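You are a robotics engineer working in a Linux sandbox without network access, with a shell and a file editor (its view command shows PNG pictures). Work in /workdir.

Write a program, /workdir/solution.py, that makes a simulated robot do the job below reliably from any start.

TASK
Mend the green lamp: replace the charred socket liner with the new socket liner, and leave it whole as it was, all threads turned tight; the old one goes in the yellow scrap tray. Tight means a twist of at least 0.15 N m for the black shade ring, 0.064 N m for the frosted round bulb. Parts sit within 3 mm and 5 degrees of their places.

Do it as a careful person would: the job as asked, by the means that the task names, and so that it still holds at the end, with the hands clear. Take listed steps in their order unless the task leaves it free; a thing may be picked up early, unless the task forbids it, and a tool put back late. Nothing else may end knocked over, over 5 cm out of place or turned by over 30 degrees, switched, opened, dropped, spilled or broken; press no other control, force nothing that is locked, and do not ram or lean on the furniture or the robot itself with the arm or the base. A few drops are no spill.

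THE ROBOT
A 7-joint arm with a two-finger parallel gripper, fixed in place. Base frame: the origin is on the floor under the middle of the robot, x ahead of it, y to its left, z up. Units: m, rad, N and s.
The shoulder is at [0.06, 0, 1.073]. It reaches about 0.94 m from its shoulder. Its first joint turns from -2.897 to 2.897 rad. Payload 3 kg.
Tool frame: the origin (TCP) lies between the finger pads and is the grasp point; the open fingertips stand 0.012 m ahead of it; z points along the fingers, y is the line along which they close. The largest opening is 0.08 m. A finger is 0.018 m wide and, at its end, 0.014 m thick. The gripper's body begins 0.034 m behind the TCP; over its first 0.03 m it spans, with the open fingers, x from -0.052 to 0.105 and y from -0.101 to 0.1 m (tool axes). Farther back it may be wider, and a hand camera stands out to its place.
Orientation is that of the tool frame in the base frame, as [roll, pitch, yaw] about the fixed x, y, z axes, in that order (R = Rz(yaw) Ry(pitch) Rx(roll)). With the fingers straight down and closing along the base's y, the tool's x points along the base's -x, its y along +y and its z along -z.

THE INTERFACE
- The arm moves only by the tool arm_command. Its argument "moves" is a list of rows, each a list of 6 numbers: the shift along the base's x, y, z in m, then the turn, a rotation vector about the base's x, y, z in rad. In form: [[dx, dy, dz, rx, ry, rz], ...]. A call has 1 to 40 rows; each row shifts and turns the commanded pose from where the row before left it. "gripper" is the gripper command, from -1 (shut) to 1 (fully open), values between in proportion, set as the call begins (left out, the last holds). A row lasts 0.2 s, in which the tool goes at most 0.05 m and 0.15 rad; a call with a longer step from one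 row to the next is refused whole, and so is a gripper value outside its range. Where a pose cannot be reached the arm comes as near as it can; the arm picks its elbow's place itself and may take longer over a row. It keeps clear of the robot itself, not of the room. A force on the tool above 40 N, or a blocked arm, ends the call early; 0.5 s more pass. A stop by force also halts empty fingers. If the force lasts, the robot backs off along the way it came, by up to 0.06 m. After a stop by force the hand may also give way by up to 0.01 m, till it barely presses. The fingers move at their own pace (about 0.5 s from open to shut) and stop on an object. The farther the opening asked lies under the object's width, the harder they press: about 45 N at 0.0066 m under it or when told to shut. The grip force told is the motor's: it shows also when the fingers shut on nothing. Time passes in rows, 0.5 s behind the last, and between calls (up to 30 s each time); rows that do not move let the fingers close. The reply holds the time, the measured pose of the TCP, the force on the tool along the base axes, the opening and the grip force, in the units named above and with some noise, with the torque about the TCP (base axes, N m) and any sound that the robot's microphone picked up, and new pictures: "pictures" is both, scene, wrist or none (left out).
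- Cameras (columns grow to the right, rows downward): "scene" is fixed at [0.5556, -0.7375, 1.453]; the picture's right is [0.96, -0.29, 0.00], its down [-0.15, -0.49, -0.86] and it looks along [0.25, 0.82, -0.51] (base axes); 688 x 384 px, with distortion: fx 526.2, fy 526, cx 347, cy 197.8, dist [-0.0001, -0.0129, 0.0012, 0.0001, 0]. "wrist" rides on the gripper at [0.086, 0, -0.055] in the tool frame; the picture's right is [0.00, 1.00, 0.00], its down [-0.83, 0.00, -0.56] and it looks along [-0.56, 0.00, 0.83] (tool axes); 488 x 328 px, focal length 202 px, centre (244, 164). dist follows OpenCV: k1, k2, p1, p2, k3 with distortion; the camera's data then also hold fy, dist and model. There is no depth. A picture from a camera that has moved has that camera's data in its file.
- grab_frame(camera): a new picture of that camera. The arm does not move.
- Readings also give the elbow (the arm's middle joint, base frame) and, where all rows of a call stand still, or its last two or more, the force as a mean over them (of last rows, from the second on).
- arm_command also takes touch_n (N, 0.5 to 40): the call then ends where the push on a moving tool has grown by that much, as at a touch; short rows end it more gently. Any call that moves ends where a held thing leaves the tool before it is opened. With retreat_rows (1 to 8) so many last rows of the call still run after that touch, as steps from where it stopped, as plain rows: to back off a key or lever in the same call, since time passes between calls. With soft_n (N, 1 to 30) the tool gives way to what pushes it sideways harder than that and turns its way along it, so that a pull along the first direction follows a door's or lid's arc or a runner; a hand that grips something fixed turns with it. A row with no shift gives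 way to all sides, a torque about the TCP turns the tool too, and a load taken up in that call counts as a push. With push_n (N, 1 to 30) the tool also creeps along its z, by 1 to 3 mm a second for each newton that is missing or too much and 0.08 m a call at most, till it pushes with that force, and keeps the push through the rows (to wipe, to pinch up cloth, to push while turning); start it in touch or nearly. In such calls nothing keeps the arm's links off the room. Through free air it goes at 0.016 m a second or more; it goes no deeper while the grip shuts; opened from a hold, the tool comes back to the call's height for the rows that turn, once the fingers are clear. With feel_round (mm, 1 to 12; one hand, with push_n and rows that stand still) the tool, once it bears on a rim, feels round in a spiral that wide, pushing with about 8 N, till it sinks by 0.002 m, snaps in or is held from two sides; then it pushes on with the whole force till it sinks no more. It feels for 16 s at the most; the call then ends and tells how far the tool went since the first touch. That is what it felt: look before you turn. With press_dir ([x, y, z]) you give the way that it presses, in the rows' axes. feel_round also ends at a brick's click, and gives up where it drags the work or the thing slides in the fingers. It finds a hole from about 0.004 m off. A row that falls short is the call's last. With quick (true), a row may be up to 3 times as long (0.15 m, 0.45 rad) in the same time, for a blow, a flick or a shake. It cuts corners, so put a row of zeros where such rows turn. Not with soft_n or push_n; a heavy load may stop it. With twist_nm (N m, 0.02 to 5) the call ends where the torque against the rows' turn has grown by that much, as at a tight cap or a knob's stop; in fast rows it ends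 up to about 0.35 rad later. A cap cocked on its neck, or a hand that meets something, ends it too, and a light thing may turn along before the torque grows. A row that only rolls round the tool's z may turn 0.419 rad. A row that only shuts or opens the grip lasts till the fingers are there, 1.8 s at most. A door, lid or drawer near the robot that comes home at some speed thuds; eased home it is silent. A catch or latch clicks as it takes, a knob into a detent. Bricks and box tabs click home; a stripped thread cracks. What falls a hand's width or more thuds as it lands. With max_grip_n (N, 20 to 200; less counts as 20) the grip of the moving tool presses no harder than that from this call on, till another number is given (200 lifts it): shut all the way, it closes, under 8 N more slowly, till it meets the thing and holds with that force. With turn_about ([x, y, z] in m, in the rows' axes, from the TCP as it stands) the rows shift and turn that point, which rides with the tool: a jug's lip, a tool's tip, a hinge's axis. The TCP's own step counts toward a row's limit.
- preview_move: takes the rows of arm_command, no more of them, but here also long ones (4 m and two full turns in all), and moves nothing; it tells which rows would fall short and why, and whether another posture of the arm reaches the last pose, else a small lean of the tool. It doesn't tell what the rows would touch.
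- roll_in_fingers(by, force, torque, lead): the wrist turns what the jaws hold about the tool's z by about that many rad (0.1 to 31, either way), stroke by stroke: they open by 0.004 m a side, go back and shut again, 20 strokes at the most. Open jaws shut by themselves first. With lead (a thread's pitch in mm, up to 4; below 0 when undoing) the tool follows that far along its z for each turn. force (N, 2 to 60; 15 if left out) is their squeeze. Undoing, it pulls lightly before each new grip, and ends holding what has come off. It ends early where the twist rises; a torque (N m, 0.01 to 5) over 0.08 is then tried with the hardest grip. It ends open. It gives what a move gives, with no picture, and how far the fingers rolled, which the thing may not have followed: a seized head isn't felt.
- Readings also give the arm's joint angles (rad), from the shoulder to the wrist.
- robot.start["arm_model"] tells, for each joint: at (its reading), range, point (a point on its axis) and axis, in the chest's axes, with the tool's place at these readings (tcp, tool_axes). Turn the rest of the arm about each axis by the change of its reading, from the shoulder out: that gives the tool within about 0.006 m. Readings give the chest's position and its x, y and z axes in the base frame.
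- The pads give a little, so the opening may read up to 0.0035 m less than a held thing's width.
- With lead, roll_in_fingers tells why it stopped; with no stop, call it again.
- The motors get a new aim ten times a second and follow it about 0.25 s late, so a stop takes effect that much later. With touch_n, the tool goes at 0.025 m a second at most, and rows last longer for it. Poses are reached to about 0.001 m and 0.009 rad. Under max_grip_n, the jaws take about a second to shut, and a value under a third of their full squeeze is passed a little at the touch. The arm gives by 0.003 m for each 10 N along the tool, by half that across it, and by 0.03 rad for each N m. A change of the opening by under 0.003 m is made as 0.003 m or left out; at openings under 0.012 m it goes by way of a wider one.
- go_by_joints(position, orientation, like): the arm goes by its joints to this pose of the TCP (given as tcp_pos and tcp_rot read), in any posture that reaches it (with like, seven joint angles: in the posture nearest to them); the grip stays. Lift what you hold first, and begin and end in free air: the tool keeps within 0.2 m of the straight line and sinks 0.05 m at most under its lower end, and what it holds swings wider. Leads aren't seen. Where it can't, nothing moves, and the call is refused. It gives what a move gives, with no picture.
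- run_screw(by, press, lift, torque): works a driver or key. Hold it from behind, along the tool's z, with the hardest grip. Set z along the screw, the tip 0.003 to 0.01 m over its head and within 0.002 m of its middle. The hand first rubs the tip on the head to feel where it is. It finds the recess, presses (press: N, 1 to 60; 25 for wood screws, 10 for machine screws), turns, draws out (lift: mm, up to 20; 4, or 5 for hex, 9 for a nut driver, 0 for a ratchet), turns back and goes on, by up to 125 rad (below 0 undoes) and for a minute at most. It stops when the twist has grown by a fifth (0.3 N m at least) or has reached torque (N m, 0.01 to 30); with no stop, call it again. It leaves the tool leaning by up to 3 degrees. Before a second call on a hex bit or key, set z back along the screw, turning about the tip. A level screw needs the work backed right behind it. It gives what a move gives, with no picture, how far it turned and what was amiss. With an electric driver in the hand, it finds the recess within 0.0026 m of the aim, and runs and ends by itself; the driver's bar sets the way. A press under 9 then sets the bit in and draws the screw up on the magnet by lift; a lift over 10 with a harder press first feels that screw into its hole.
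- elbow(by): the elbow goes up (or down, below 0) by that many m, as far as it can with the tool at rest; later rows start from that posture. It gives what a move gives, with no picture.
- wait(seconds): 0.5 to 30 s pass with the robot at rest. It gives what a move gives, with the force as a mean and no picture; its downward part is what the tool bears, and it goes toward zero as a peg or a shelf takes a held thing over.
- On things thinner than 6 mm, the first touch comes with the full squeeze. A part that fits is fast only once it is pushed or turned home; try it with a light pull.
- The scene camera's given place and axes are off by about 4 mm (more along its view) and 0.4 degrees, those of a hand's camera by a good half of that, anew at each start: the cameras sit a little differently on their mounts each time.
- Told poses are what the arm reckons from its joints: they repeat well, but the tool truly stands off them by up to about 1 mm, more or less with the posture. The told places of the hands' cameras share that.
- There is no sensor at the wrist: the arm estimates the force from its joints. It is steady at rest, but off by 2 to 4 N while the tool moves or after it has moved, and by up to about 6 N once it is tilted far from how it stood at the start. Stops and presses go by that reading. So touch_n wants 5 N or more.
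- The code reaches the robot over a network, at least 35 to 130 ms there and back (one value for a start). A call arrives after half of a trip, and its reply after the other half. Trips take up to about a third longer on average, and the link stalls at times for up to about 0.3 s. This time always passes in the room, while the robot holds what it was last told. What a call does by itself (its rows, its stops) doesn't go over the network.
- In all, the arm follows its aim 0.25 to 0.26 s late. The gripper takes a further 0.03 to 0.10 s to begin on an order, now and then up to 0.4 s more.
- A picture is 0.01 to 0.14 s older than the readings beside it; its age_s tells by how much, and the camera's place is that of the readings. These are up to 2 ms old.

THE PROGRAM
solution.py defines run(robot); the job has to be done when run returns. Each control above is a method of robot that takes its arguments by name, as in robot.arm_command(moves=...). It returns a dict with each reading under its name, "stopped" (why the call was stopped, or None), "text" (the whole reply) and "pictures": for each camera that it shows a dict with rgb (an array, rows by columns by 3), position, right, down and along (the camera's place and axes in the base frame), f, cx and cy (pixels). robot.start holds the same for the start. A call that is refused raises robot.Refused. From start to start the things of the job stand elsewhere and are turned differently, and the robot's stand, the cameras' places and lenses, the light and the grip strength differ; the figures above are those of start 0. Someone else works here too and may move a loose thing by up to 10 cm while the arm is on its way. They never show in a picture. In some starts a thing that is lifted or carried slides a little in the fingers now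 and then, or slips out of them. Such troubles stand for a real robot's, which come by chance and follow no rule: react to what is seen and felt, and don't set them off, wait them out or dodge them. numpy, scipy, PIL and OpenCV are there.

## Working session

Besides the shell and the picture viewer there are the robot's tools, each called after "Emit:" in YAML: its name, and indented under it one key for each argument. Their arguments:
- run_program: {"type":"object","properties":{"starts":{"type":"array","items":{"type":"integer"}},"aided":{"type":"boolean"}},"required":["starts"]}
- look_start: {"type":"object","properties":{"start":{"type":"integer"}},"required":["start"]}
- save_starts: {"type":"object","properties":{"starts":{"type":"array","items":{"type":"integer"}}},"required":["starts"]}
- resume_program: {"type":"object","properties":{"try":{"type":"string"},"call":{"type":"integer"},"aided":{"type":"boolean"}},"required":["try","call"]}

Start 0 reads:
time: 0.0
tcp_pos: [0.5038, -0.0117, 1.0741]
tcp_rot: [-3.141, 0.0, -3.142]
ft_force: [0.0, 0.0, 0.0]
moment: [0.0, 0.0, 0.0]
gripper_width: 0.08
gripper_force: 0.1
joint angles: [0.002, -0.312, -0.026, 2.398, -0.009, 1.054, -0.019]
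elbow: [0.0422, -0.002, 1.399]
chest position: [-0.0002, -0.0, 1.073]
chest axes: [[1.0, -0.0002, 0.0], [0.0002, 1.0, 0.0], [0.0, 0.0, 1.0]]
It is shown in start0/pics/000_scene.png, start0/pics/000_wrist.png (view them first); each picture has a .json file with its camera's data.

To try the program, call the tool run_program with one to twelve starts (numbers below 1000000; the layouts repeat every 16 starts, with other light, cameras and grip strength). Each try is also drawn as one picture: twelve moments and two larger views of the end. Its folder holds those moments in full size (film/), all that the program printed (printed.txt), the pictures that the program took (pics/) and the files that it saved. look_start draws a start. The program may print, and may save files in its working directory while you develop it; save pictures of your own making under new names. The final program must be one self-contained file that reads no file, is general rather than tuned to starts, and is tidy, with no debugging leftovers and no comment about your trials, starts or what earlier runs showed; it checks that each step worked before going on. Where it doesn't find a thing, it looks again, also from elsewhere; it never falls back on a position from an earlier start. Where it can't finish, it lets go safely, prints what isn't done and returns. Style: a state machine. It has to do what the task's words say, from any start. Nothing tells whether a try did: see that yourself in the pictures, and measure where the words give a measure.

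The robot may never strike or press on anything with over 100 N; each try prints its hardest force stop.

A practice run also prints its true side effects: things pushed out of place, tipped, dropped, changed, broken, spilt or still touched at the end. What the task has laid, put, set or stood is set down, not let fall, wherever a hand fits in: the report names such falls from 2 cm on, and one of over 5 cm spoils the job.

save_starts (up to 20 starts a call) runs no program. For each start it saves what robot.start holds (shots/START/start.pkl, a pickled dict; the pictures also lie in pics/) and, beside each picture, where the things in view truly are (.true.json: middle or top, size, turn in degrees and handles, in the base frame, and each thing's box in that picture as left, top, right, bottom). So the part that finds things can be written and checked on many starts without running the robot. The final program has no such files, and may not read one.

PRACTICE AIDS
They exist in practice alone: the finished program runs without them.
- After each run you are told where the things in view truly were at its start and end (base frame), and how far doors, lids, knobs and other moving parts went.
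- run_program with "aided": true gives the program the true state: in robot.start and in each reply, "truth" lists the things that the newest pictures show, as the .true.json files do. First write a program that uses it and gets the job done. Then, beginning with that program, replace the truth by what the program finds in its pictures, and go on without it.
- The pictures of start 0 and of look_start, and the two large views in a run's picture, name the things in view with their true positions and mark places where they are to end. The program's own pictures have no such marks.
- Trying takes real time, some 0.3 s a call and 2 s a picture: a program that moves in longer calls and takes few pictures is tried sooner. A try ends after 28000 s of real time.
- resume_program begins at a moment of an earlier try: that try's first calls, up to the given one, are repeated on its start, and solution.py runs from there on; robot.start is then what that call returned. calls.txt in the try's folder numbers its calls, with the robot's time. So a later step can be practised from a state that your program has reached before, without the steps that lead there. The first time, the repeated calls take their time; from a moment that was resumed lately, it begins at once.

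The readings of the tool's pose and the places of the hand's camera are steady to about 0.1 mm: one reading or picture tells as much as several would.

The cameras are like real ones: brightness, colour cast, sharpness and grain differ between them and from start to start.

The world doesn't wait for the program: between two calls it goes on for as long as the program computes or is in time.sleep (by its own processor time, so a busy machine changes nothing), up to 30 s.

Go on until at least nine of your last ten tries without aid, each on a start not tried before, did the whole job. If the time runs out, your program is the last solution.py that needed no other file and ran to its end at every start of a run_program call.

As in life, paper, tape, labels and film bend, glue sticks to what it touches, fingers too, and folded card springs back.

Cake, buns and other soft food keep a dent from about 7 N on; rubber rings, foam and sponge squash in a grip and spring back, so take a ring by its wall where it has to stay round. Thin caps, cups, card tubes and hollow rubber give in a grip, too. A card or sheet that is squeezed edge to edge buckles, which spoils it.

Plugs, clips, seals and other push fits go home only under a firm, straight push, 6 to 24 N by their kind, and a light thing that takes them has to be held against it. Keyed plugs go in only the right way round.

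```bash
cd /workdir; ls -laR . | head -50; cat start0/pics/*.json; nproc; free -g; python3 -c "import cv2, scipy, numpy; print(cv2.__version__, scipy.__version__, numpy.__version__)"; pip list 2>/dev/null
```

```text
.:
total 16
drwxr-xr-x  4 agent agent 4096 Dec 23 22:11 .
drwxr-xr-x 22 root  root  4096 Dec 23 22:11 ..
drwxr-xr-x  2 agent agent 4096 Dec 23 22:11 pics
drwxr-xr-x  3 agent agent 4096 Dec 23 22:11 start0

./pics:
total 8
drwxr-xr-x 2 agent agent 4096 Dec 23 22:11 .
drwxr-xr-x 4 agent agent 4096 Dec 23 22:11 ..

./start0:
total 12
drwxr-xr-x 3 agent agent 4096 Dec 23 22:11 .
drwxr-xr-x 4 agent agent 4096 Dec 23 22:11 ..
drwxr-xr-x 2 agent agent 4096 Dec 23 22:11 pics

./start0/pics:
total 580
drwxr-xr-x 2 agent agent   4096 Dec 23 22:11 .
drwxr-xr-x 3 agent agent   4096 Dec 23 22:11 ..
-rw-r--r-- 1 agent agent    276 Jan  1  1970 000_scene.json
-rw-r--r-- 1 agent agent 325510 Jan  1  1970 000_scene.png
-rw-r--r-- 1 agent agent    197 Jan  1  1970 000_wrist.json
-rw-r--r-- 1 agent agent 248036 Jan  1  1970 000_wrist.png
{"position": [0.5556, -0.7375, 1.453], "right": [0.9563, -0.2924, 0.0], "down": [-0.1487, -0.4864, -0.861], "along": [0.2518, 0.8233, -0.5086], "f": 526.2, "cx": 347.0, "cy": 197.8, "fy": 526.0, "dist": [-0.0001, -0.0129, 0.0012, 0.0001, 0], "model": "radial", "age_s": 0.026}{"position": [0.4187, -0.0115, 1.1282], "right": [0.0014, 1.0, 0.0001], "down": [0.8266, -0.0012, 0.5627], "along": [0.5627, -0.0007, -0.8267], "f": 202.4, "cx": 244.0, "cy": 164.0, "age_s": 0.042}2
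               total        used        free      shared  buff/cache   available
Mem:               3           0           3           0           0           3
Swap:              0           0           0
4.12.0 1.16.1 2.3.5
```

View /workdir/start0/pics/000_scene.png

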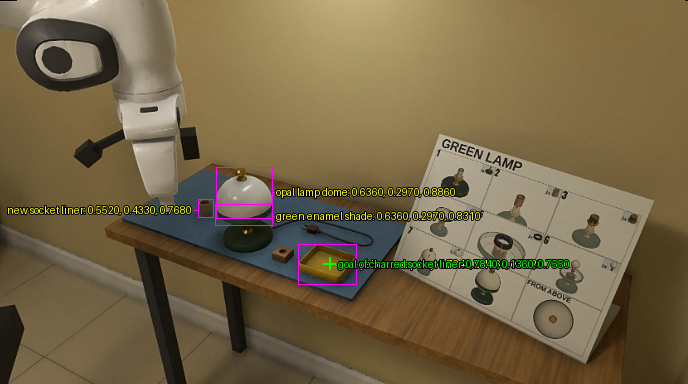

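View /workdir/start0/pics/000_wrist.png

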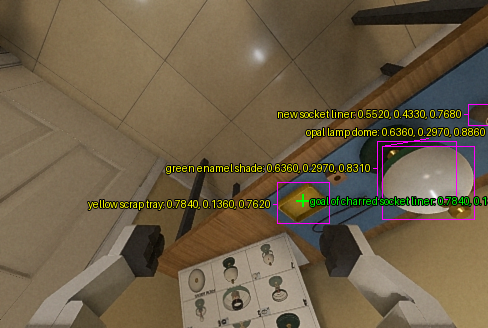

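Emit:
save_starts:
  starts: [0,1,2,3,4,5,6,7,8,9,10,11,12,13,14,15]

```text
shots/0: start.pkl, pics/000_scene.true.json, pics/000_wrist.true.json
shots/1: start.pkl, pics/000_scene.true.json, pics/000_wrist.true.json
shots/2: start.pkl, pics/000_scene.true.json, pics/000_wrist.true.json
shots/3: start.pkl, pics/000_scene.true.json, pics/000_wrist.true.json
shots/4: start.pkl, pics/000_scene.true.json, pics/000_wrist.true.json
shots/5: start.pkl, pics/000_scene.true.json, pics/000_wrist.true.json
shots/6: start.pkl, pics/000_scene.true.json, pics/000_wrist.true.json
shots/7: start.pkl, pics/000_scene.true.json, pics/000_wrist.true.json
shots/8: start.pkl, pics/000_scene.true.json, pics/000_wrist.true.json
shots/9: start.pkl, pics/000_scene.true.json, pics/000_wrist.true.json
shots/10: start.pkl, pics/000_scene.true.json, pics/000_wrist.true.json
shots/11: start.pkl, pics/000_scene.true.json, pics/000_wrist.true.json
shots/12: start.pkl, pics/000_scene.true.json, pics/000_wrist.true.json
shots/13: start.pkl, pics/000_scene.true.json, pics/000_wrist.true.json
shots/14: start.pkl, pics/000_scene.true.json, pics/000_wrist.true.json
shots/15: start.pkl, pics/000_scene.true.json, pics/000_wrist.true.json
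```

Emit:
look_start:
  start: 1

```text
time: 0.0
tcp_pos: [0.3488, 0.3373, 1.0611]
tcp_rot: [-3.141, 0.0, -3.141]
ft_force: [0.0, 0.0, 0.0]
moment: [0.0, 0.0, 0.0]
gripper_width: 0.0801
gripper_force: 0.0
joint angles: [0.866, -0.298, -0.003, 2.423, 0.0, 1.019, 0.864]
elbow: [0.0509, -0.0109, 1.3989]
chest position: [0.0, 0.0, 1.073]
chest axes: [[1.0, 0.0, 0.0], [0.0, 1.0, 0.0], [0.0, 0.0, 1.0]]
pictures: runs/002_start1/pics/000_scene.png, runs/002_start1/pics/000_wrist.png
```

```bash
cd /workdir; ls; ls runs shots shots/0 shots/0/pics; cat shots/0/pics/*.true.json; python3 -c "
import pickle
d=pickle.load(open('shots/0/start.pkl','rb'))
for k,v in d.items():
    if k=='pictures':
        for c,p in v.items(): print(c,{a:(b if a!='rgb' else b.shape) for a,b in p.items()})
    else: print(k,v)
"
```

```text
pics
runs
shots
start0
runs:
002_start1

shots:
0
1
10
11
12
13
14
15
2
3
4
5
6
7
8
9

shots/0:
pics
start.pkl

shots/0/pics:
000_scene.json
000_scene.png
000_scene.true.json
000_wrist.json
000_wrist.png
000_wrist.true.json
{"time_s": 0.0, "things": [{"name": "new socket liner", "centre": [0.552, 0.433, 0.768], "size": [0.029, 0.029, 0.035], "yaw": 11.0, "tilt": 0, "foot_top_z": [0.751, 0.786], "box": [198, 199, 213, 217]}, {"name": "green enamel shade", "centre": [0.636, 0.297, 0.831], "size": [0.126, 0.126, 0.028], "yaw": -45.0, "tilt": 0, "foot_top_z": [0.817, 0.845], "box": [215, 204, 272, 225]}, {"name": "opal lamp dome", "centre": [0.636, 0.297, 0.886], "size": [0.124, 0.124, 0.095], "yaw": -45.0, "tilt": 0, "foot_top_z": [0.838, 0.933], "box": [216, 167, 272, 218]}, {"name": "yellow scrap tray", "top": [0.784, 0.136, 0.755], "size": [0.088, 0.072], "yaw": 45.0}, {"name": "yellow scrap tray", "centre": [0.784, 0.136, 0.762], "size": [0.1, 0.084, 0.022],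 "yaw": -45.0, "tilt": 0, "foot_top_z": [0.751, 0.773], "box": [298, 244, 356, 284]}]}{"time_s": 0.0, "things": [{"name": "new socket liner", "centre": [0.552, 0.433, 0.768], "size": [0.029, 0.029, 0.035], "yaw": 11.0, "tilt": 0, "foot_top_z": [0.751, 0.786], "box": [468, 104, 488, 125]}, {"name": "green enamel shade", "centre": [0.636, 0.297, 0.831], "size": [0.126, 0.126, 0.028], "yaw": -45.0, "tilt": 0, "foot_top_z": [0.817, 0.845], "box": [377, 141, 456, 199]}, {"name": "opal lamp dome", "centre": [0.636, 0.297, 0.886], "size": [0.124, 0.124, 0.095], "yaw": -45.0, "tilt": 0, "foot_top_z": [0.838, 0.933], "box": [382, 146, 474, 219]}, {"name": "yellow scrap tray", "top": [0.784, 0.136, 0.755], "size": [0.088, 0.072], "yaw": 45.0}, {"name": "yellow scrap tray", "centre": [0.784, 0.136, 0.762], "size": [0.1, 0.084, 0.022], "yaw": -45.0, "tilt": 0, "foot_top_z": [0.751, 0.773], "box": [277, 182, 329, 223]}]}stopped None
text time: 0.0
tcp_pos: [0.5038, -0.0117, 1.0741]
tcp_rot: [-3.141, 0.0, -3.142]
ft_force: [0.0, 0.0, 0.0]
moment: [0.0, 0.0, 0.0]
gripper_width: 0.08
gripper_force: 0.1
joint angles: [0.002, -0.312, -0.026, 2.398, -0.009, 1.054, -0.019]
elbow: [0.0422, -0.002, 1.399]
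chest position: [-0.0002, -0.0, 1.073]
chest axes: [[1.0, -0.0002, 0.0], [0.0002, 1.0, 0.0], [0.0, 0.0, 1.0]]
time 0.0
tcp_pos [0.5038, -0.0117, 1.0741]
tcp_rot [-3.141, 0.0, -3.142]
ft_force [0.0, 0.0, 0.0]
moment [0.0, 0.0, 0.0]
gripper_width 0.08
gripper_force 0.1
joint angles [0.002, -0.312, -0.026, 2.398, -0.009, 1.054, -0.019]
elbow [0.0422, -0.002, 1.399]
chest position [-0.0002, -0.0, 1.073]
chest axes [[1.0, -0.0002, 0.0], [0.0002, 1.0, 0.0], [0.0, 0.0, 1.0]]
scene {'position': array([ 0.5556, -0.7375,  1.453 ]), 'right': array([ 0.9563, -0.2924,  0.    ]), 'down': array([-0.1487, -0.4864, -0.861 ]), 'along': array([ 0.2518,  0.8233, -0.5086]), 'f': 526.2, 'cx': 347.0, 'cy': 197.8, 'fy': 526.0, 'dist': array([-0.0001, -0.0129,  0.0012,  0.0001,  0.    ]), 'model': 'radial', 'age_s': 0.026, 'rgb': (384, 688, 3)}
wrist {'position': array([ 0.4187, -0.0115,  1.1282]), 'right': array([1.4e-03, 1.0e+00, 1.0e-04]), 'down': array([ 0.8266, -0.0012,  0.5627]), 'along': array([ 5.627e-01, -7.000e-04, -8.267e-01]), 'f': 202.4, 'cx': 244.0, 'cy': 164.0, 'age_s': 0.042, 'rgb': (328, 488, 3)}
arm_model {'at': [0.00244, -0.31154, -0.02688, 2.39878, -0.00942, 1.05488, -0.0185], 'range': [[-2.86234, 2.86234], [-1.72788, 1.72788], [-2.86234, 2.86234], [0.10472, 3.03687], [-2.86234, 2.86234], [-0.57596, 3.12414], [-3.64774, 2.07694]], 'point': [[0.06, 0.0, 0.0], [0.06, 0.0, 0.0], [-0.0369, -0.0002, 0.3008], [0.0416, -0.0023, 0.3261], [0.4162, -0.01, 0.2082], [0.4162, -0.01, 0.2082], [0.5041, -0.0116, 0.1011]], 'axis': [[0.0, 0.0, 1.0], [-0.0024, 1.0, 0.0], [-0.3066, -0.0008, 0.9518], [0.0232, 0.9997, 0.0082], [0.8694, -0.0161, -0.4938], [0.0185, 0.9998, 0.0], [-0.0006, 0.0001, -1.0]], 'slides': [False, False, False, False, False, False, False], 'tcp': [0.5041, -0.0116, 0.0011], 'tool_axes':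 [[-1.0, 0.0001, 0.0006], [0.0001, 1.0, 0.0001], [-0.0006, 0.0001, -1.0]]}
```

View /workdir/runs/002_start1/pics/000_scene.png

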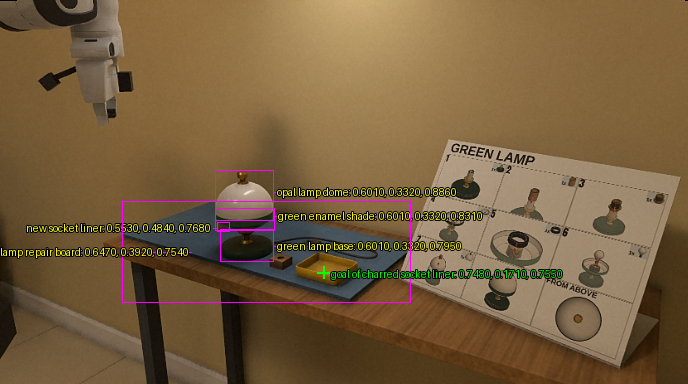

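```bash
cd /workdir; mkdir -p dev; cat > dev/mont.py <<'E'
import pickle, numpy as np, cv2, json
for cam in ['scene','wrist']:
    ims=[]
    for s in range(16):
        d=pickle.load(open(f'shots/{s}/start.pkl','rb'))
        im=d['pictures'][cam]['rgb'][:,:,::-1].copy()
        cv2.putText(im,str(s),(5,25),0,0.9,(0,0,255),2)
        ims.append(im)
    for h in range(2):
        m=np.vstack([np.hstack(ims[h*8+i*2:h*8+i*2+2]) for i in range(4)])
        cv2.imwrite(f'dev/m_{cam}{h}.png',m)
for s in range(16):
    d=pickle.load(open(f'shots/{s}/start.pkl','rb'))
    print(s,d['tcp_pos'],d['tcp_rot'],d['chest position'],d['pictures']['scene']['position'],d['pictures']['scene']['f'],d['pictures']['wrist']['f'], d['joint angles'])
    seen={}
    for cam in ['scene','wrist']:
        for t in json.load(open(f'shots/{s}/pics/000_{cam}.true.json'))['things']:
            seen[t['name']+('T' if 'top' in t else '')]={k:v for k,v in t.items() if k not in('box','name')}
    for k,v in seen.items(): print('    ',k,v)
E
python3 dev/mont.py
```

```text
0 [0.5038, -0.0117, 1.0741] [-3.141, 0.0, -3.142] [-0.0002, -0.0, 1.073] [ 0.5556 -0.7375  1.453 ] 526.2 202.4 [0.002, -0.312, -0.026, 2.398, -0.009, 1.054, -0.019]
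     new socket liner {'centre': [0.552, 0.433, 0.768], 'size': [0.029, 0.029, 0.035], 'yaw': 11.0, 'tilt': 0, 'foot_top_z': [0.751, 0.786]}
     green enamel shade {'centre': [0.636, 0.297, 0.831], 'size': [0.126, 0.126, 0.028], 'yaw': -45.0, 'tilt': 0, 'foot_top_z': [0.817, 0.845]}
     opal lamp dome {'centre': [0.636, 0.297, 0.886], 'size': [0.124, 0.124, 0.095], 'yaw': -45.0, 'tilt': 0, 'foot_top_z': [0.838, 0.933]}
     yellow scrap trayT {'top': [0.784, 0.136, 0.755], 'size': [0.088, 0.072], 'yaw': 45.0}
     yellow scrap tray {'centre': [0.784, 0.136, 0.762], 'size': [0.1, 0.084, 0.022], 'yaw': -45.0, 'tilt': 0, 'foot_top_z': [0.751, 0.773]}
1 [0.3488, 0.3373, 1.0611] [-3.141, 0.0, -3.141] [0.0, 0.0, 1.073] [ 0.5505 -0.7741  1.2119] 526.2 202.4 [0.866, -0.298, -0.003, 2.423, 0.0, 1.019, 0.864]
     new socket liner {'centre': [0.553, 0.484, 0.768], 'size': [0.029, 0.029, 0.035], 'yaw': -175.0, 'tilt': 0, 'foot_top_z': [0.751, 0.786]}
     green enamel shade {'centre': [0.601, 0.332, 0.831], 'size': [0.126, 0.126, 0.028], 'yaw': -45.0, 'tilt': 0, 'foot_top_z': [0.817, 0.845]}
     opal lamp dome {'centre': [0.601, 0.332, 0.886], 'size': [0.124, 0.124, 0.095], 'yaw': -45.0, 'tilt': 0, 'foot_top_z': [0.838, 0.933]}
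     yellow scrap trayT {'top': [0.748, 0.171, 0.755], 'size': [0.088, 0.072], 'yaw': 45.0}
     green lamp base {'centre': [0.601, 0.332, 0.795], 'size': [0.116, 0.116, 0.088], 'yaw': -45.0, 'tilt': 0, 'foot_top_z': [0.751, 0.839]}
     lamp repair board {'centre': [0.647, 0.392, 0.754], 'size': [0.64, 0.3, 0.029], 'yaw': -45.0, 'tilt': 0, 'foot_top_z': [0.74, 0.769]}
2 [0.3651, 0.1052, 1.1115] [3.141, 0.002, -3.141] [0.0002, -0.0, 1.0729] [ 0.5986 -0.8376  1.1036] 526.2 202.4 [0.501, -0.761, -0.141, 2.641, -0.103, 1.258, 0.429]
     new socket liner {'centre': [0.566, 0.47, 0.768], 'size': [0.029, 0.029, 0.035], 'yaw': -62.0, 'tilt': 0, 'foot_top_z': [0.751, 0.786]}
     green enamel shade {'centre': [0.636, 0.368, 0.831], 'size': [0.126, 0.126, 0.028], 'yaw': -45.0, 'tilt': 0, 'foot_top_z': [0.817, 0.845]}
     opal lamp dome {'centre': [0.636, 0.368, 0.886], 'size': [0.124, 0.124, 0.095], 'yaw': -45.0, 'tilt': 0, 'foot_top_z': [0.838, 0.933]}
     brass socket shell {'centre': [0.636, 0.368, 0.825], 'size': [0.046, 0.046, 0.039], 'yaw': -45.0, 'tilt': 0, 'foot_top_z': [0.805, 0.844]}
     yellow scrap trayT {'top': [0.784, 0.206, 0.755], 'size': [0.088, 0.072], 'yaw': 45.0}
3 [0.4876, 0.0654, 1.1361] [3.142, 0.0, -3.142] [-0.0001, -0.0001, 1.073] [ 0.5597 -0.8009  1.1437] 526.2 202.4 [0.131, -0.393, 0.019, 2.313, 0.007, 1.222, 0.147]
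     new socket liner {'centre': [0.507, 0.429, 0.768], 'size': [0.029, 0.029, 0.035], 'yaw': -43.0, 'tilt': 0, 'foot_top_z': [0.751, 0.786]}
     green enamel shade {'centre': [0.53, 0.332, 0.831], 'size': [0.126, 0.126, 0.028], 'yaw': -45.0, 'tilt': 0, 'foot_top_z': [0.817, 0.845]}
     opal lamp dome {'centre': [0.53, 0.332, 0.886], 'size': [0.124, 0.124, 0.095], 'yaw': -45.0, 'tilt': 0, 'foot_top_z': [0.838, 0.933]}
     brass socket shell {'centre': [0.53, 0.332, 0.825], 'size': [0.046, 0.046, 0.039], 'yaw': -45.0, 'tilt': 0, 'foot_top_z': [0.805, 0.844]}
     yellow scrap trayT {'top': [0.677, 0.171, 0.755], 'size': [0.088, 0.072], 'yaw': 45.0}
     yellow scrap tray {'centre': [0.677, 0.171, 0.762], 'size': [0.1, 0.084, 0.022], 'yaw': -45.0, 'tilt': 0, 'foot_top_z': [0.751, 0.773]}
4 [0.3729, 0.3254, 1.0596] [3.141, 0.0, 3.14] [-0.0001, 0.0, 1.0728] [ 0.6091 -0.6303  1.2474] 526.2 202.4 [0.803, -0.274, 0.003, 2.403, 0.002, 1.012, 0.806]
     new socket liner {'centre': [0.504, 0.606, 0.768], 'size': [0.029, 0.029, 0.035], 'yaw': -11.0, 'tilt': 0, 'foot_top_z': [0.751, 0.786]}
     green enamel shade {'centre': [0.637, 0.509, 0.831], 'size': [0.126, 0.126, 0.028], 'yaw': -45.0, 'tilt': 0, 'foot_top_z': [0.817, 0.845]}
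     opal lamp dome {'centre': [0.637, 0.509, 0.886], 'size': [0.124, 0.124, 0.095], 'yaw': -45.0, 'tilt': 0, 'foot_top_z': [0.838, 0.933]}
     yellow scrap trayT {'top': [0.784, 0.348, 0.755], 'size': [0.088, 0.072], 'yaw': 45.0}
     green lamp base {'centre': [0.637, 0.509, 0.795], 'size': [0.116, 0.116, 0.088], 'yaw': -45.0, 'tilt': 0, 'foot_top_z': [0.751, 0.839]}
5 [0.2437, 0.359, 1.0512] [3.142, 0.0, -3.141] [0.0, -0.0002, 1.073] [ 0.5404 -0.7373  1.0931] 524.9 202.4 [1.079, -0.419, 0.017, 2.557, 0.009, 1.002, 1.091]
     new socket liner {'centre': [0.51, 0.595, 0.768], 'size': [0.029, 0.029, 0.035], 'yaw': -80.0, 'tilt': 0, 'foot_top_z': [0.751, 0.786]}
     green enamel shade {'centre': [0.672, 0.474, 0.831], 'size': [0.126, 0.126, 0.028], 'yaw': -45.0, 'tilt': 0, 'foot_top_z': [0.817, 0.845]}
     opal lamp dome {'centre': [0.672, 0.474, 0.886], 'size': [0.124, 0.124, 0.095], 'yaw': -45.0, 'tilt': 0, 'foot_top_z': [0.838, 0.933]}
     brass socket shell {'centre': [0.672, 0.474, 0.825], 'size': [0.046, 0.046, 0.039], 'yaw': -45.0, 'tilt': 0, 'foot_top_z': [0.805, 0.844]}
     yellow scrap trayT {'top': [0.819, 0.312, 0.755], 'size': [0.088, 0.072], 'yaw': 45.0}
6 [0.2227, 0.4334, 1.1241] [-3.142, 0.0, -3.141] [-0.0001, -0.0, 1.0729] [ 0.4095 -0.8019  1.1477] 526.2 202.4 [1.204, -0.291, 0.007, 2.248, 0.002, 1.185, 1.21]
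     new socket liner {'centre': [0.516, 0.429, 0.768], 'size': [0.029, 0.029, 0.035], 'yaw': 114.0, 'tilt': 0, 'foot_top_z': [0.751, 0.786]}
     green enamel shade {'centre': [0.601, 0.332, 0.831], 'size': [0.126, 0.126, 0.028], 'yaw': -45.0, 'tilt': 0, 'foot_top_z': [0.817, 0.845]}
     opal lamp dome {'centre': [0.601, 0.332, 0.886], 'size': [0.124, 0.124, 0.095], 'yaw': -45.0, 'tilt': 0, 'foot_top_z': [0.838, 0.933]}
     brass socket shell {'centre': [0.601, 0.332, 0.825], 'size': [0.046, 0.046, 0.039], 'yaw': -45.0, 'tilt': 0, 'foot_top_z': [0.805, 0.844]}
     yellow scrap trayT {'top': [0.748, 0.171, 0.755], 'size': [0.088, 0.072], 'yaw': 45.0}
7 [0.1375, 0.3919, 1.1089] [3.14, 0.0, -3.142] [0.0, 0.0, 1.073] [ 0.3823 -0.7779  1.1405] 526.2 202.4 [1.354, -0.485, 0.019, 2.459, 0.009, 1.166, 1.368]
     new socket liner {'centre': [0.414, 0.41, 0.768], 'size': [0.029, 0.029, 0.035], 'yaw': 144.0, 'tilt': 0, 'foot_top_z': [0.751, 0.786]}
     green enamel shade {'centre': [0.495, 0.368, 0.831], 'size': [0.126, 0.126, 0.028], 'yaw': -45.0, 'tilt': 0, 'foot_top_z': [0.817, 0.845]}
     opal lamp dome {'centre': [0.495, 0.368, 0.886], 'size': [0.124, 0.124, 0.095], 'yaw': -45.0, 'tilt': 0, 'foot_top_z': [0.838, 0.933]}
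     brass socket shell {'centre': [0.495, 0.368, 0.825], 'size': [0.046, 0.046, 0.039], 'yaw': -45.0, 'tilt': 0, 'foot_top_z': [0.805, 0.844]}
     yellow scrap trayT {'top': [0.642, 0.206, 0.755], 'size': [0.088, 0.072], 'yaw': 45.0}
8 [0.3797, 0.0714, 1.0857] [3.14, 0.0, 3.14] [-0.0, 0.0001, 1.0731] [-0.0621  0.5714  1.1556] 463.5 202.4 [0.337, -0.724, -0.106, 2.688, -0.073, 1.178, 0.288]
     new socket liner {'centre': [0.442, 0.359, 0.757], 'size': [0.029, 0.029, 0.035], 'yaw': -72.0, 'tilt': 0, 'foot_top_z': [0.74, 0.775]}
     green enamel shade {'centre': [0.601, 0.332, 0.831], 'size': [0.126, 0.126, 0.028], 'yaw': -45.0, 'tilt': 0, 'foot_top_z': [0.817, 0.845]}
     opal lamp dome {'centre': [0.601, 0.332, 0.886], 'size': [0.124, 0.124, 0.095], 'yaw': -45.0, 'tilt': 0, 'foot_top_z': [0.838, 0.933]}
     yellow scrap trayT {'top': [0.748, 0.171, 0.755], 'size': [0.088, 0.072], 'yaw': 45.0}
9 [0.3813, -0.0374, 1.0789] [3.141, -0.002, 3.142] [-0.0, 0.0001, 1.0731] [ 0.4004 -0.6941  1.4544] 526.2 202.4 [0.047, -0.737, -0.145, 2.71, -0.106, 1.168, -0.019]
     new socket liner {'centre': [0.462, 0.572, 0.768], 'size': [0.029, 0.029, 0.035], 'yaw': 55.0, 'tilt': 0, 'foot_top_z': [0.751, 0.786]}
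     green enamel shade {'centre': [0.636, 0.438, 0.831], 'size': [0.126, 0.126, 0.028], 'yaw': -45.0, 'tilt': 0, 'foot_top_z': [0.817, 0.845]}
     opal lamp dome {'centre': [0.636, 0.438, 0.886], 'size': [0.124, 0.124, 0.095], 'yaw': -45.0, 'tilt': 0, 'foot_top_z': [0.838, 0.933]}
     yellow scrap trayT {'top': [0.783, 0.277, 0.755], 'size': [0.088, 0.072], 'yaw': 45.0}
10 [0.3522, 0.1464, 1.0467] [-3.141, -0.002, 3.14] [-0.0, 0.0002, 1.0729] [ 0.7317 -0.642   1.5   ] 504.7 202.4 [0.447, -0.686, 0.017, 2.768, 0.012, 1.061, 0.456]
     new socket liner {'centre': [0.5, 0.568, 0.768], 'size': [0.029, 0.029, 0.035], 'yaw': -107.0, 'tilt': 0, 'foot_top_z': [0.751, 0.786]}
     green enamel shade {'centre': [0.601, 0.403, 0.831], 'size': [0.126, 0.126, 0.028], 'yaw': -45.0, 'tilt': 0, 'foot_top_z': [0.817, 0.845]}
     opal lamp dome {'centre': [0.601, 0.403, 0.886], 'size': [0.124, 0.124, 0.095], 'yaw': -45.0, 'tilt': 0, 'foot_top_z': [0.838, 0.933]}
     yellow scrap trayT {'top': [0.748, 0.242, 0.755], 'size': [0.088, 0.072], 'yaw': 45.0}
11 [0.1924, 0.4108, 1.0788] [3.14, 0.0, 3.14] [0.0001, -0.0001, 1.073] [ 0.802  -0.6499  1.5001] 484.7 202.4 [1.239, -0.358, 0.019, 2.429, 0.007, 1.068, 1.255]
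     new socket liner {'centre': [0.564, 0.558, 0.768], 'size': [0.029, 0.029, 0.035], 'yaw': 57.0, 'tilt': 0, 'foot_top_z': [0.751, 0.786]}
     green enamel shade {'centre': [0.707, 0.438, 0.831], 'size': [0.126, 0.126, 0.028], 'yaw': -45.0, 'tilt': 0, 'foot_top_z': [0.817, 0.845]}
     opal lamp dome {'centre': [0.707, 0.438, 0.886], 'size': [0.124, 0.124, 0.095], 'yaw': -45.0, 'tilt': 0, 'foot_top_z': [0.838, 0.933]}
     yellow scrap trayT {'top': [0.854, 0.277, 0.755], 'size': [0.088, 0.072], 'yaw': 45.0}
12 [0.3706, 0.3131, 1.044] [3.14, 0.0, -3.142] [0.0001, 0.0001, 1.0731] [0.1609 0.3486 1.658 ] 410.4 202.4 [0.784, -0.288, 0.005, 2.457, 0.002, 0.97, 0.787]
     new socket liner {'centre': [0.559, 0.532, 0.768], 'size': [0.029, 0.029, 0.035], 'yaw': -70.0, 'tilt': 0, 'foot_top_z': [0.751, 0.786]}
     green enamel shade {'centre': [0.742, 0.403, 0.831], 'size': [0.126, 0.126, 0.028], 'yaw': -45.0, 'tilt': 0, 'foot_top_z': [0.817, 0.845]}
     opal lamp dome {'centre': [0.742, 0.403, 0.886], 'size': [0.124, 0.124, 0.095], 'yaw': -45.0, 'tilt': 0, 'foot_top_z': [0.838, 0.933]}
     yellow scrap trayT {'top': [0.89, 0.242, 0.755], 'size': [0.088, 0.072], 'yaw': 45.0}
13 [0.3156, 0.434, 1.0788] [-3.141, 0.0, 3.141] [0.0, 0.0001, 1.0729] [ 0.4515 -0.6768  1.3156] 526.2 202.4 [1.03, -0.136, 0.009, 2.206, 0.002, 1.07, 1.037]
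     new socket liner {'centre': [0.449, 0.504, 0.768], 'size': [0.029, 0.029, 0.035], 'yaw': 28.0, 'tilt': 0, 'foot_top_z': [0.751, 0.786]}
     green enamel shade {'centre': [0.601, 0.403, 0.831], 'size': [0.126, 0.126, 0.028], 'yaw': -45.0, 'tilt': 0, 'foot_top_z': [0.817, 0.845]}
     opal lamp dome {'centre': [0.601, 0.403, 0.886], 'size': [0.124, 0.124, 0.095], 'yaw': -45.0, 'tilt': 0, 'foot_top_z': [0.838, 0.933]}
     yellow scrap trayT {'top': [0.748, 0.242, 0.755], 'size': [0.088, 0.072], 'yaw': 45.0}
     green lamp base {'centre': [0.601, 0.403, 0.795], 'size': [0.116, 0.116, 0.088], 'yaw': -45.0, 'tilt': 0, 'foot_top_z': [0.751, 0.839]}
14 [0.392, 0.0563, 1.0449] [-3.141, 0.0, 3.141] [-0.0, -0.0001, 1.0733] [ 0.6271 -0.6414  1.4897] 526.2 202.4 [0.314, -0.651, -0.141, 2.745, -0.099, 1.045, 0.251]
     new socket liner {'centre': [0.615, 0.56, 0.768], 'size': [0.029, 0.029, 0.035], 'yaw': -141.0, 'tilt': 0, 'foot_top_z': [0.751, 0.786]}
     green enamel shade {'centre': [0.672, 0.474, 0.831], 'size': [0.126, 0.126, 0.028], 'yaw': -45.0, 'tilt': 0, 'foot_top_z': [0.817, 0.845]}
     opal lamp dome {'centre': [0.672, 0.474, 0.886], 'size': [0.124, 0.124, 0.095], 'yaw': -45.0, 'tilt': 0, 'foot_top_z': [0.838, 0.933]}
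     yellow scrap trayT {'top': [0.819, 0.312, 0.755], 'size': [0.088, 0.072], 'yaw': 45.0}
15 [0.395, 0.1124, 1.0812] [-3.142, 0.0, 3.142] [0.0001, -0.0001, 1.0728] [-0.4695  0.6041  1.4701] 526.2 202.4 [0.335, -0.623, -0.01, 2.635, -0.007, 1.127, 0.33]
     new socket liner {'centre': [0.506, 0.619, 0.768], 'size': [0.029, 0.029, 0.035], 'yaw': -64.0, 'tilt': 0, 'foot_top_z': [0.751, 0.786]}
     green enamel shade {'centre': [0.636, 0.509, 0.831], 'size': [0.126, 0.126, 0.028], 'yaw': -45.0, 'tilt': 0, 'foot_top_z': [0.817, 0.845]}
     opal lamp dome {'centre': [0.636, 0.509, 0.886], 'size': [0.124, 0.124, 0.095], 'yaw': -45.0, 'tilt': 0, 'foot_top_z': [0.838, 0.933]}
     yellow scrap trayT {'top': [0.783, 0.348, 0.755], 'size': [0.088, 0.072], 'yaw': 45.0}
```

View /workdir/dev/m_scene0.png

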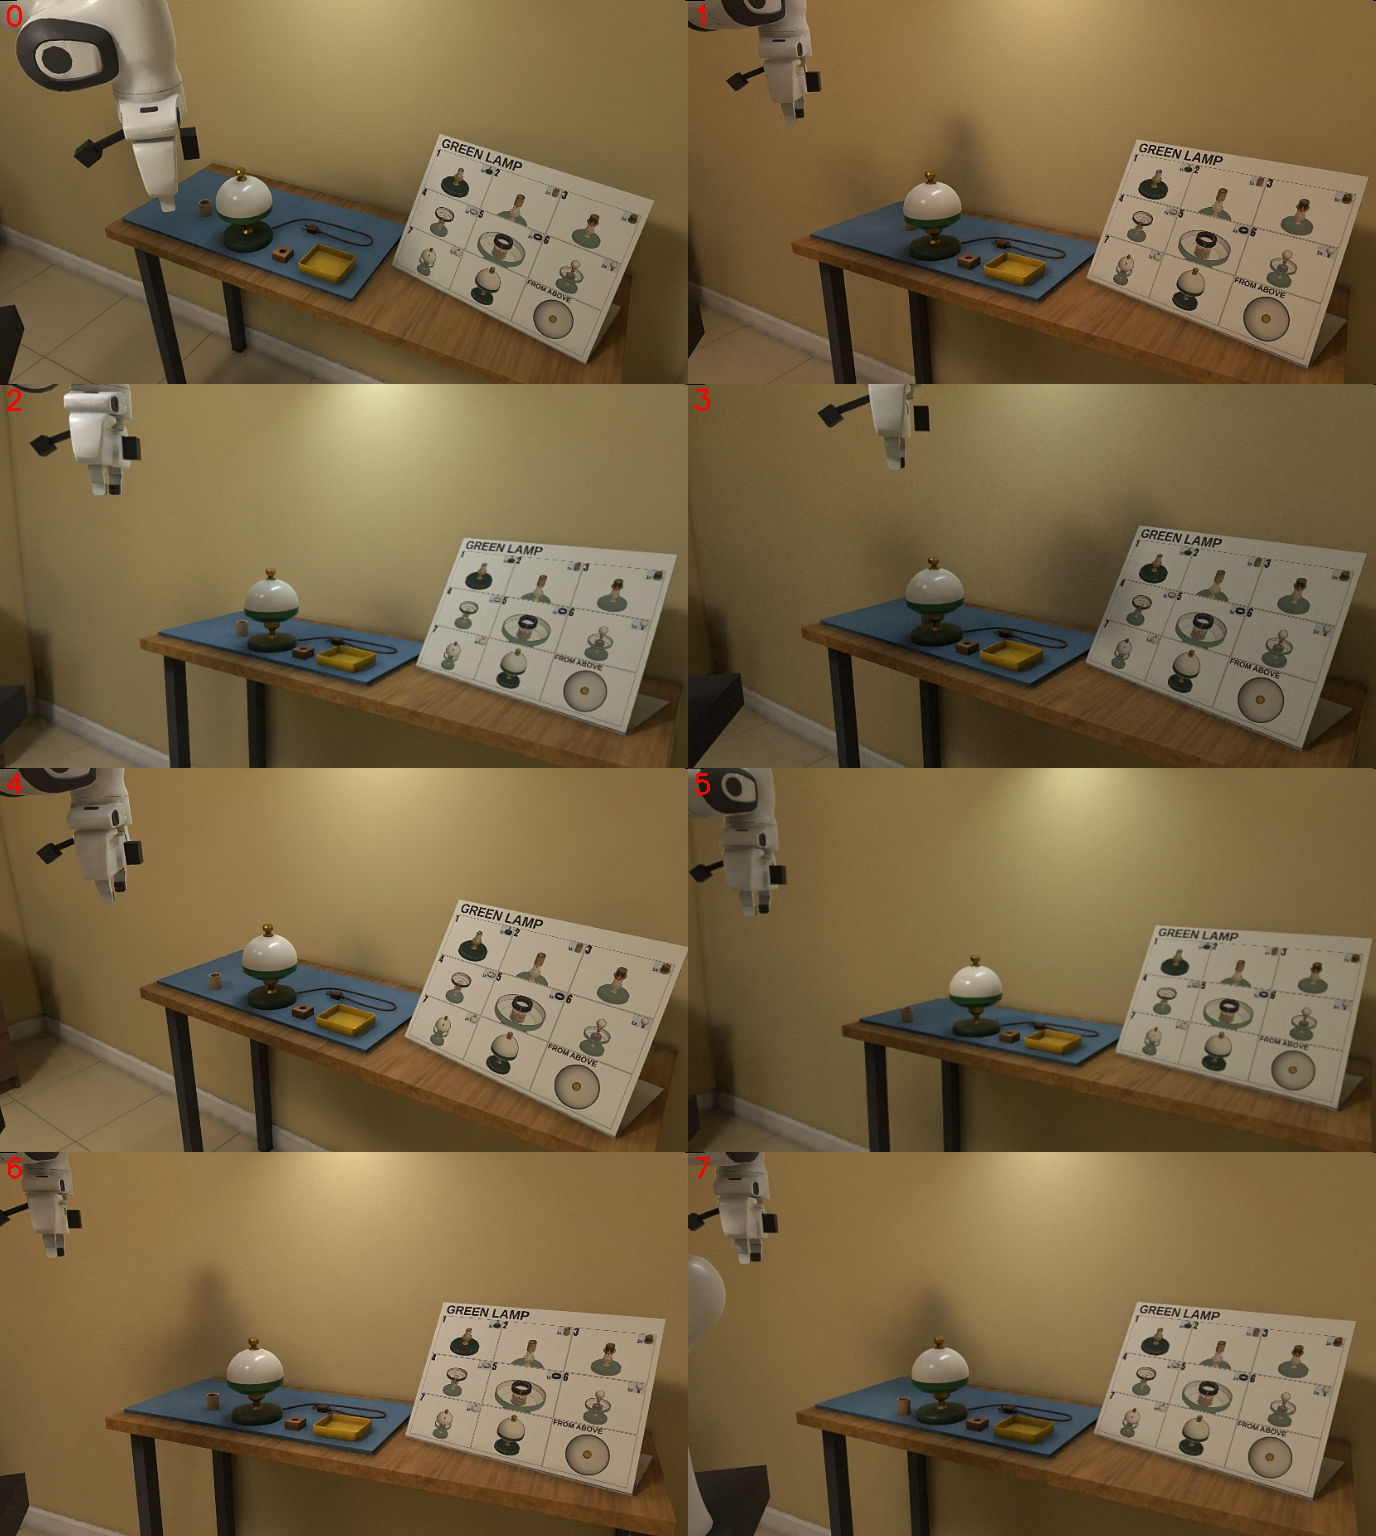

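View /workdir/dev/m_scene1.png

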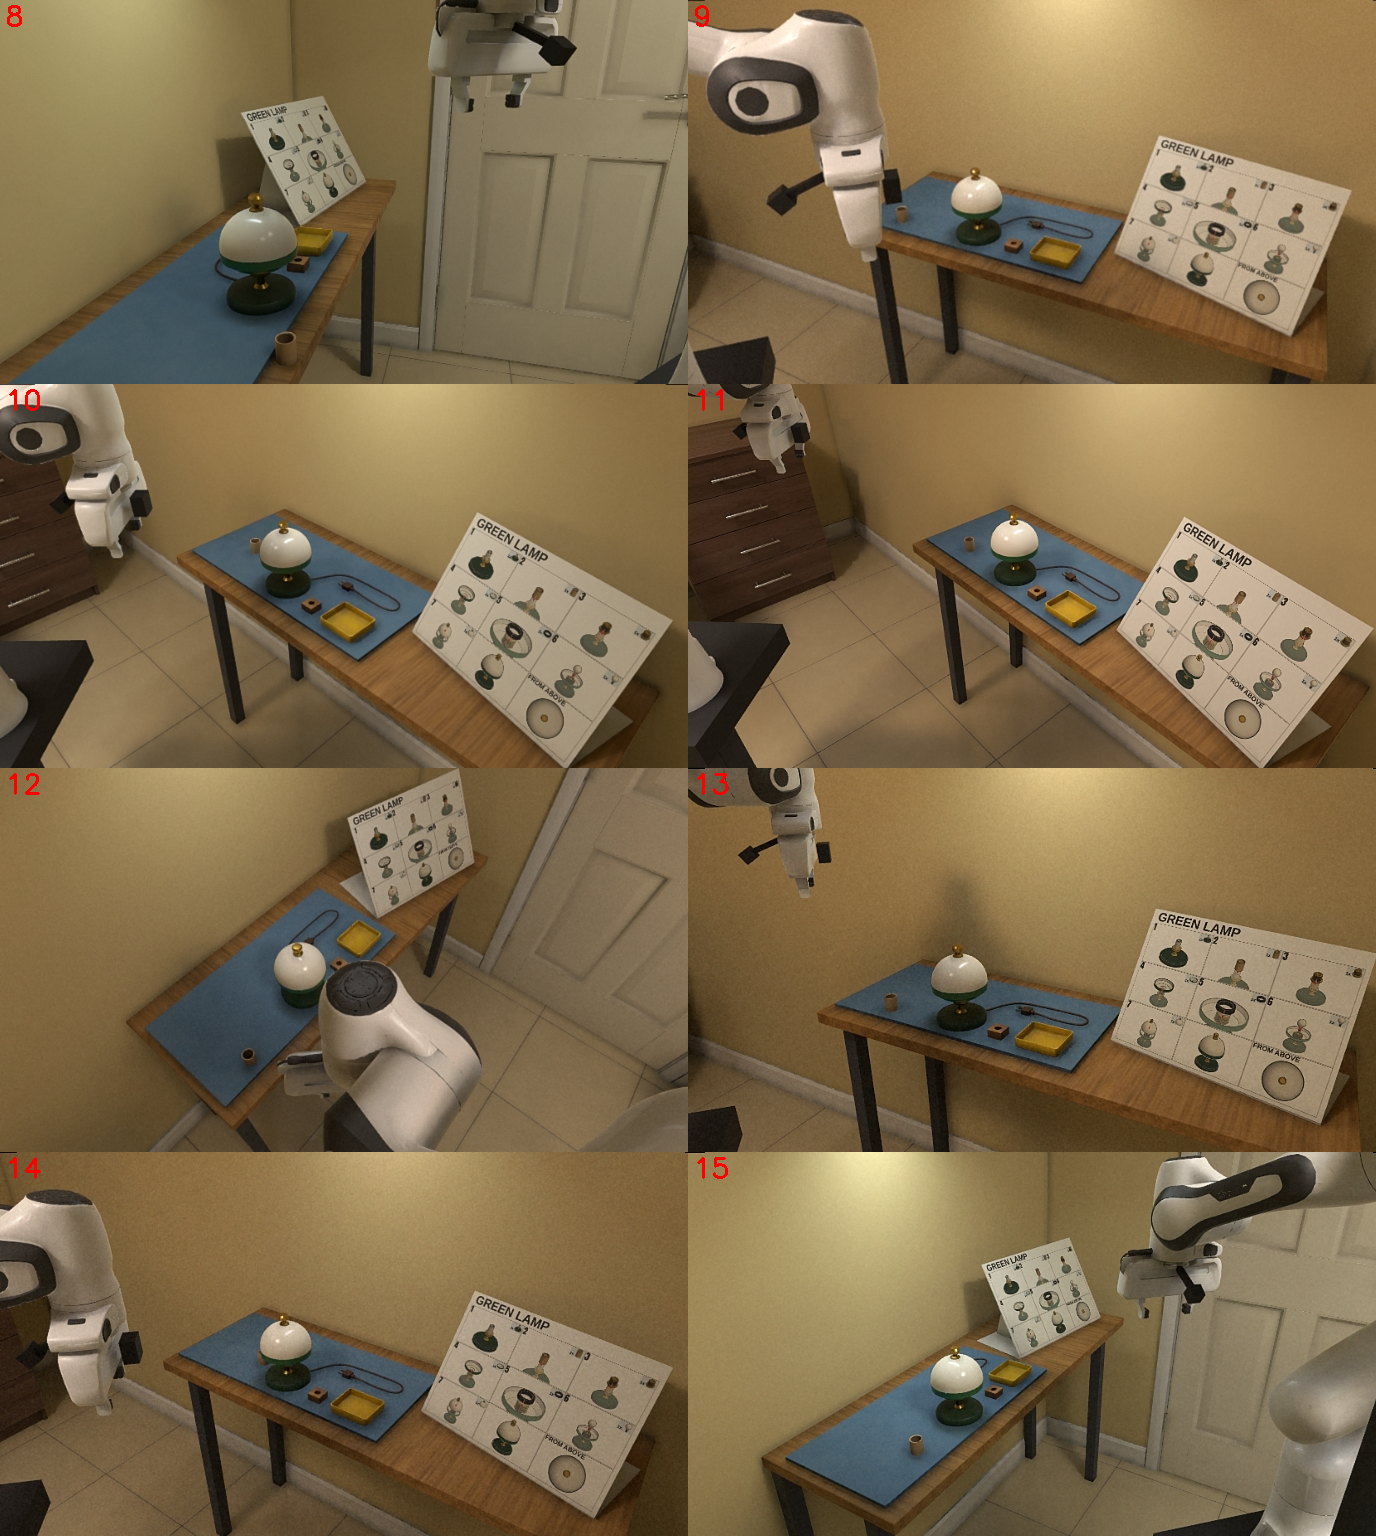

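```bash
cd /workdir; cat > dev/lib.py <<'E'
import numpy as np, cv2, pickle, json, time
from scipy.spatial.transform import Rotation as Rot

def rotm(rpy): return Rot.from_euler('xyz', rpy).as_matrix()
def down(yaw, tilt=0.0):
    """yaw: direction the wrist camera looks toward; tilt>0 leans the fingers toward that direction"""
    return Rot.from_euler('z', yaw).as_matrix() @ Rot.from_euler('y', -tilt).as_matrix() @ np.diag([-1., 1, -1])

class Arm:
    def __init__(s, robot):
        s.r = robot; s.last = robot.start
        s.p = np.array(robot.start['tcp_pos'], float); s.R = rotm(robot.start['tcp_rot']); s.n = 0
    def note(s, r, tag=''):
        s.last = r
        print(tag, 't=%.1f' % r['time'], 'p', r['tcp_pos'], 'rot', r['tcp_rot'], 'F', r['ft_force'], 'M', r['moment'], 'w', r['gripper_width'], r['gripper_force'], 'stop', r['stopped'])
        return r
    def sync(s):
        s.p = np.array(s.last['tcp_pos'], float); s.R = rotm(s.last['tcp_rot'])
    def go(s, p=None, R=None, step=0.04, rstep=0.12, hold=0, tag='go', **kw):
        p = s.p if p is None else np.array(p, float); R = s.R if R is None else R
        d = p - s.p; w = Rot.from_matrix(R @ s.R.T).as_rotvec()
        n = max(1, int(np.ceil(max(np.linalg.norm(d) / step, np.linalg.norm(w) / rstep))))
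        rows = [list(d / n) + list(w / n)] * n + [[0.] * 6] * hold
        while rows:
            r = s.r.arm_command(moves=[[float(x) for x in q] for q in rows[:40]], **kw); rows = rows[40:]
            s.note(r, tag)
            if r['stopped']:
                s.sync(); return r
        s.p = p; s.R = R
        return r
    def snap(s, name, cam='wrist'):
        r = s.r.grab_frame(camera=cam)
        pic = r['pictures'][cam]
        pickle.dump({'pic': pic, 'truth': r.get('truth'), 'tcp_pos': s.last['tcp_pos'], 'tcp_rot': s.last['tcp_rot'], 'w': s.last['gripper_width']}, open(f'{name}.pkl', 'wb'))
        cv2.imwrite(f'{name}.png', pic['rgb'][:, :, ::-1])
        return r
    def look(s, target, dist, yaw, tilt):
        R = down(yaw, tilt)
        along = R @ np.array([-0.5627, 0, 0.8267])
        cam = np.array(target) - dist * along
        return cam - R @ np.array([0.086, 0, -0.055]), R
E
cat > dev/mk.sh <<'E'
#!/bin/bash
cat /workdir/dev/lib.py "$1" > /workdir/solution.py
E
chmod +x dev/mk.sh
python3 - <<'E'
import pickle,numpy as np
d=pickle.load(open('/workdir/shots/0/start.pkl','rb'))['pictures']['scene']
def ray(u,v): return d['along']+d['right']*(u-d['cx'])/d['f']+d['down']*(v-d['cy'])/d['f']
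def hit(u,v,z):
    r=ray(u,v); return d['position']+r*(z-d['position'][2])/r[2]
a=hit(393,267,.74);b=hit(587,363,.74);print(a,b,np.linalg.norm(a-b))
for z in (.9,.95,1.0,1.05): print(hit(440,134,z),hit(654,200,z))
print(hit(283,251,.769))
E
```

```text
[0.91775172 0.10385631 0.74      ] [ 1.14262005 -0.24572824  0.74      ] 0.41566227407093836
[1.15598889 0.39884843 0.9       ] [ 1.42916206 -0.03499756  0.9       ]
[1.10170418 0.29610445 0.95      ] [ 1.35017815 -0.09851496  0.95      ]
[1.04741947 0.19336047 1.        ] [ 1.27119424 -0.16203236  1.        ]
[0.99313476 0.09061649 1.05      ] [ 1.19221033 -0.22554976  1.05      ]
[0.6939211  0.19228624 0.769     ]
```

```bash
cd /workdir; cat > dev/e1.py <<'E'
def run(robot):
    a = Arm(robot)
    print(robot.start.get('truth'))
    BL = np.array([0.918, 0.104, 0.74]); BR = np.array([1.143, -0.246, 0.74]); TL = np.array([1.04, 0.183, 1.005])
    u = BR - BL; v = TL - BL
    yaw = np.arctan2(u[1], u[0]) + np.pi / 2
    k = 0
    for fv in (0.8, 0.5, 0.2):
        for fu in (0.17, 0.5, 0.83):
            t = BL + u * fu + v * fv
            p, R = a.look(t, 0.19, yaw, 0.45)
            a.go(p, R, hold=2); a.snap(f'sheet{k}'); k += 1
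    a.go([0.6, 0.1, 1.05], down(np.pi / 4))
    L = np.array([0.636, 0.297, 0.85])
    p, R = a.look(L, 0.25, np.pi / 4, 0.6)
    a.go([p[0], p[1], 1.05]); a.go(p, R, hold=2); a.snap('side'); a.snap('sides', 'scene')
    a.go([p[0], p[1], 1.05])
    a.go([0.636, 0.297, 1.0], down(np.pi / 4), hold=2); a.snap('top')
    a.go([0.694, 0.192, 1.0], down(np.pi / 4))
    a.go([0.694, 0.192, 0.93], down(np.pi / 4), hold=2); a.snap('block')
    a.go([0.694, 0.192, 1.0], down(np.pi / 4))
    a.go([0.552, 0.433, 1.0], down(np.pi / 4), hold=2); a.snap('liner0')
    a.go([0.552, 0.433, 0.92], down(np.pi / 4), hold=2); a.snap('liner1')
E
dev/mk.sh dev/e1.py
```

```text
(no output)
```

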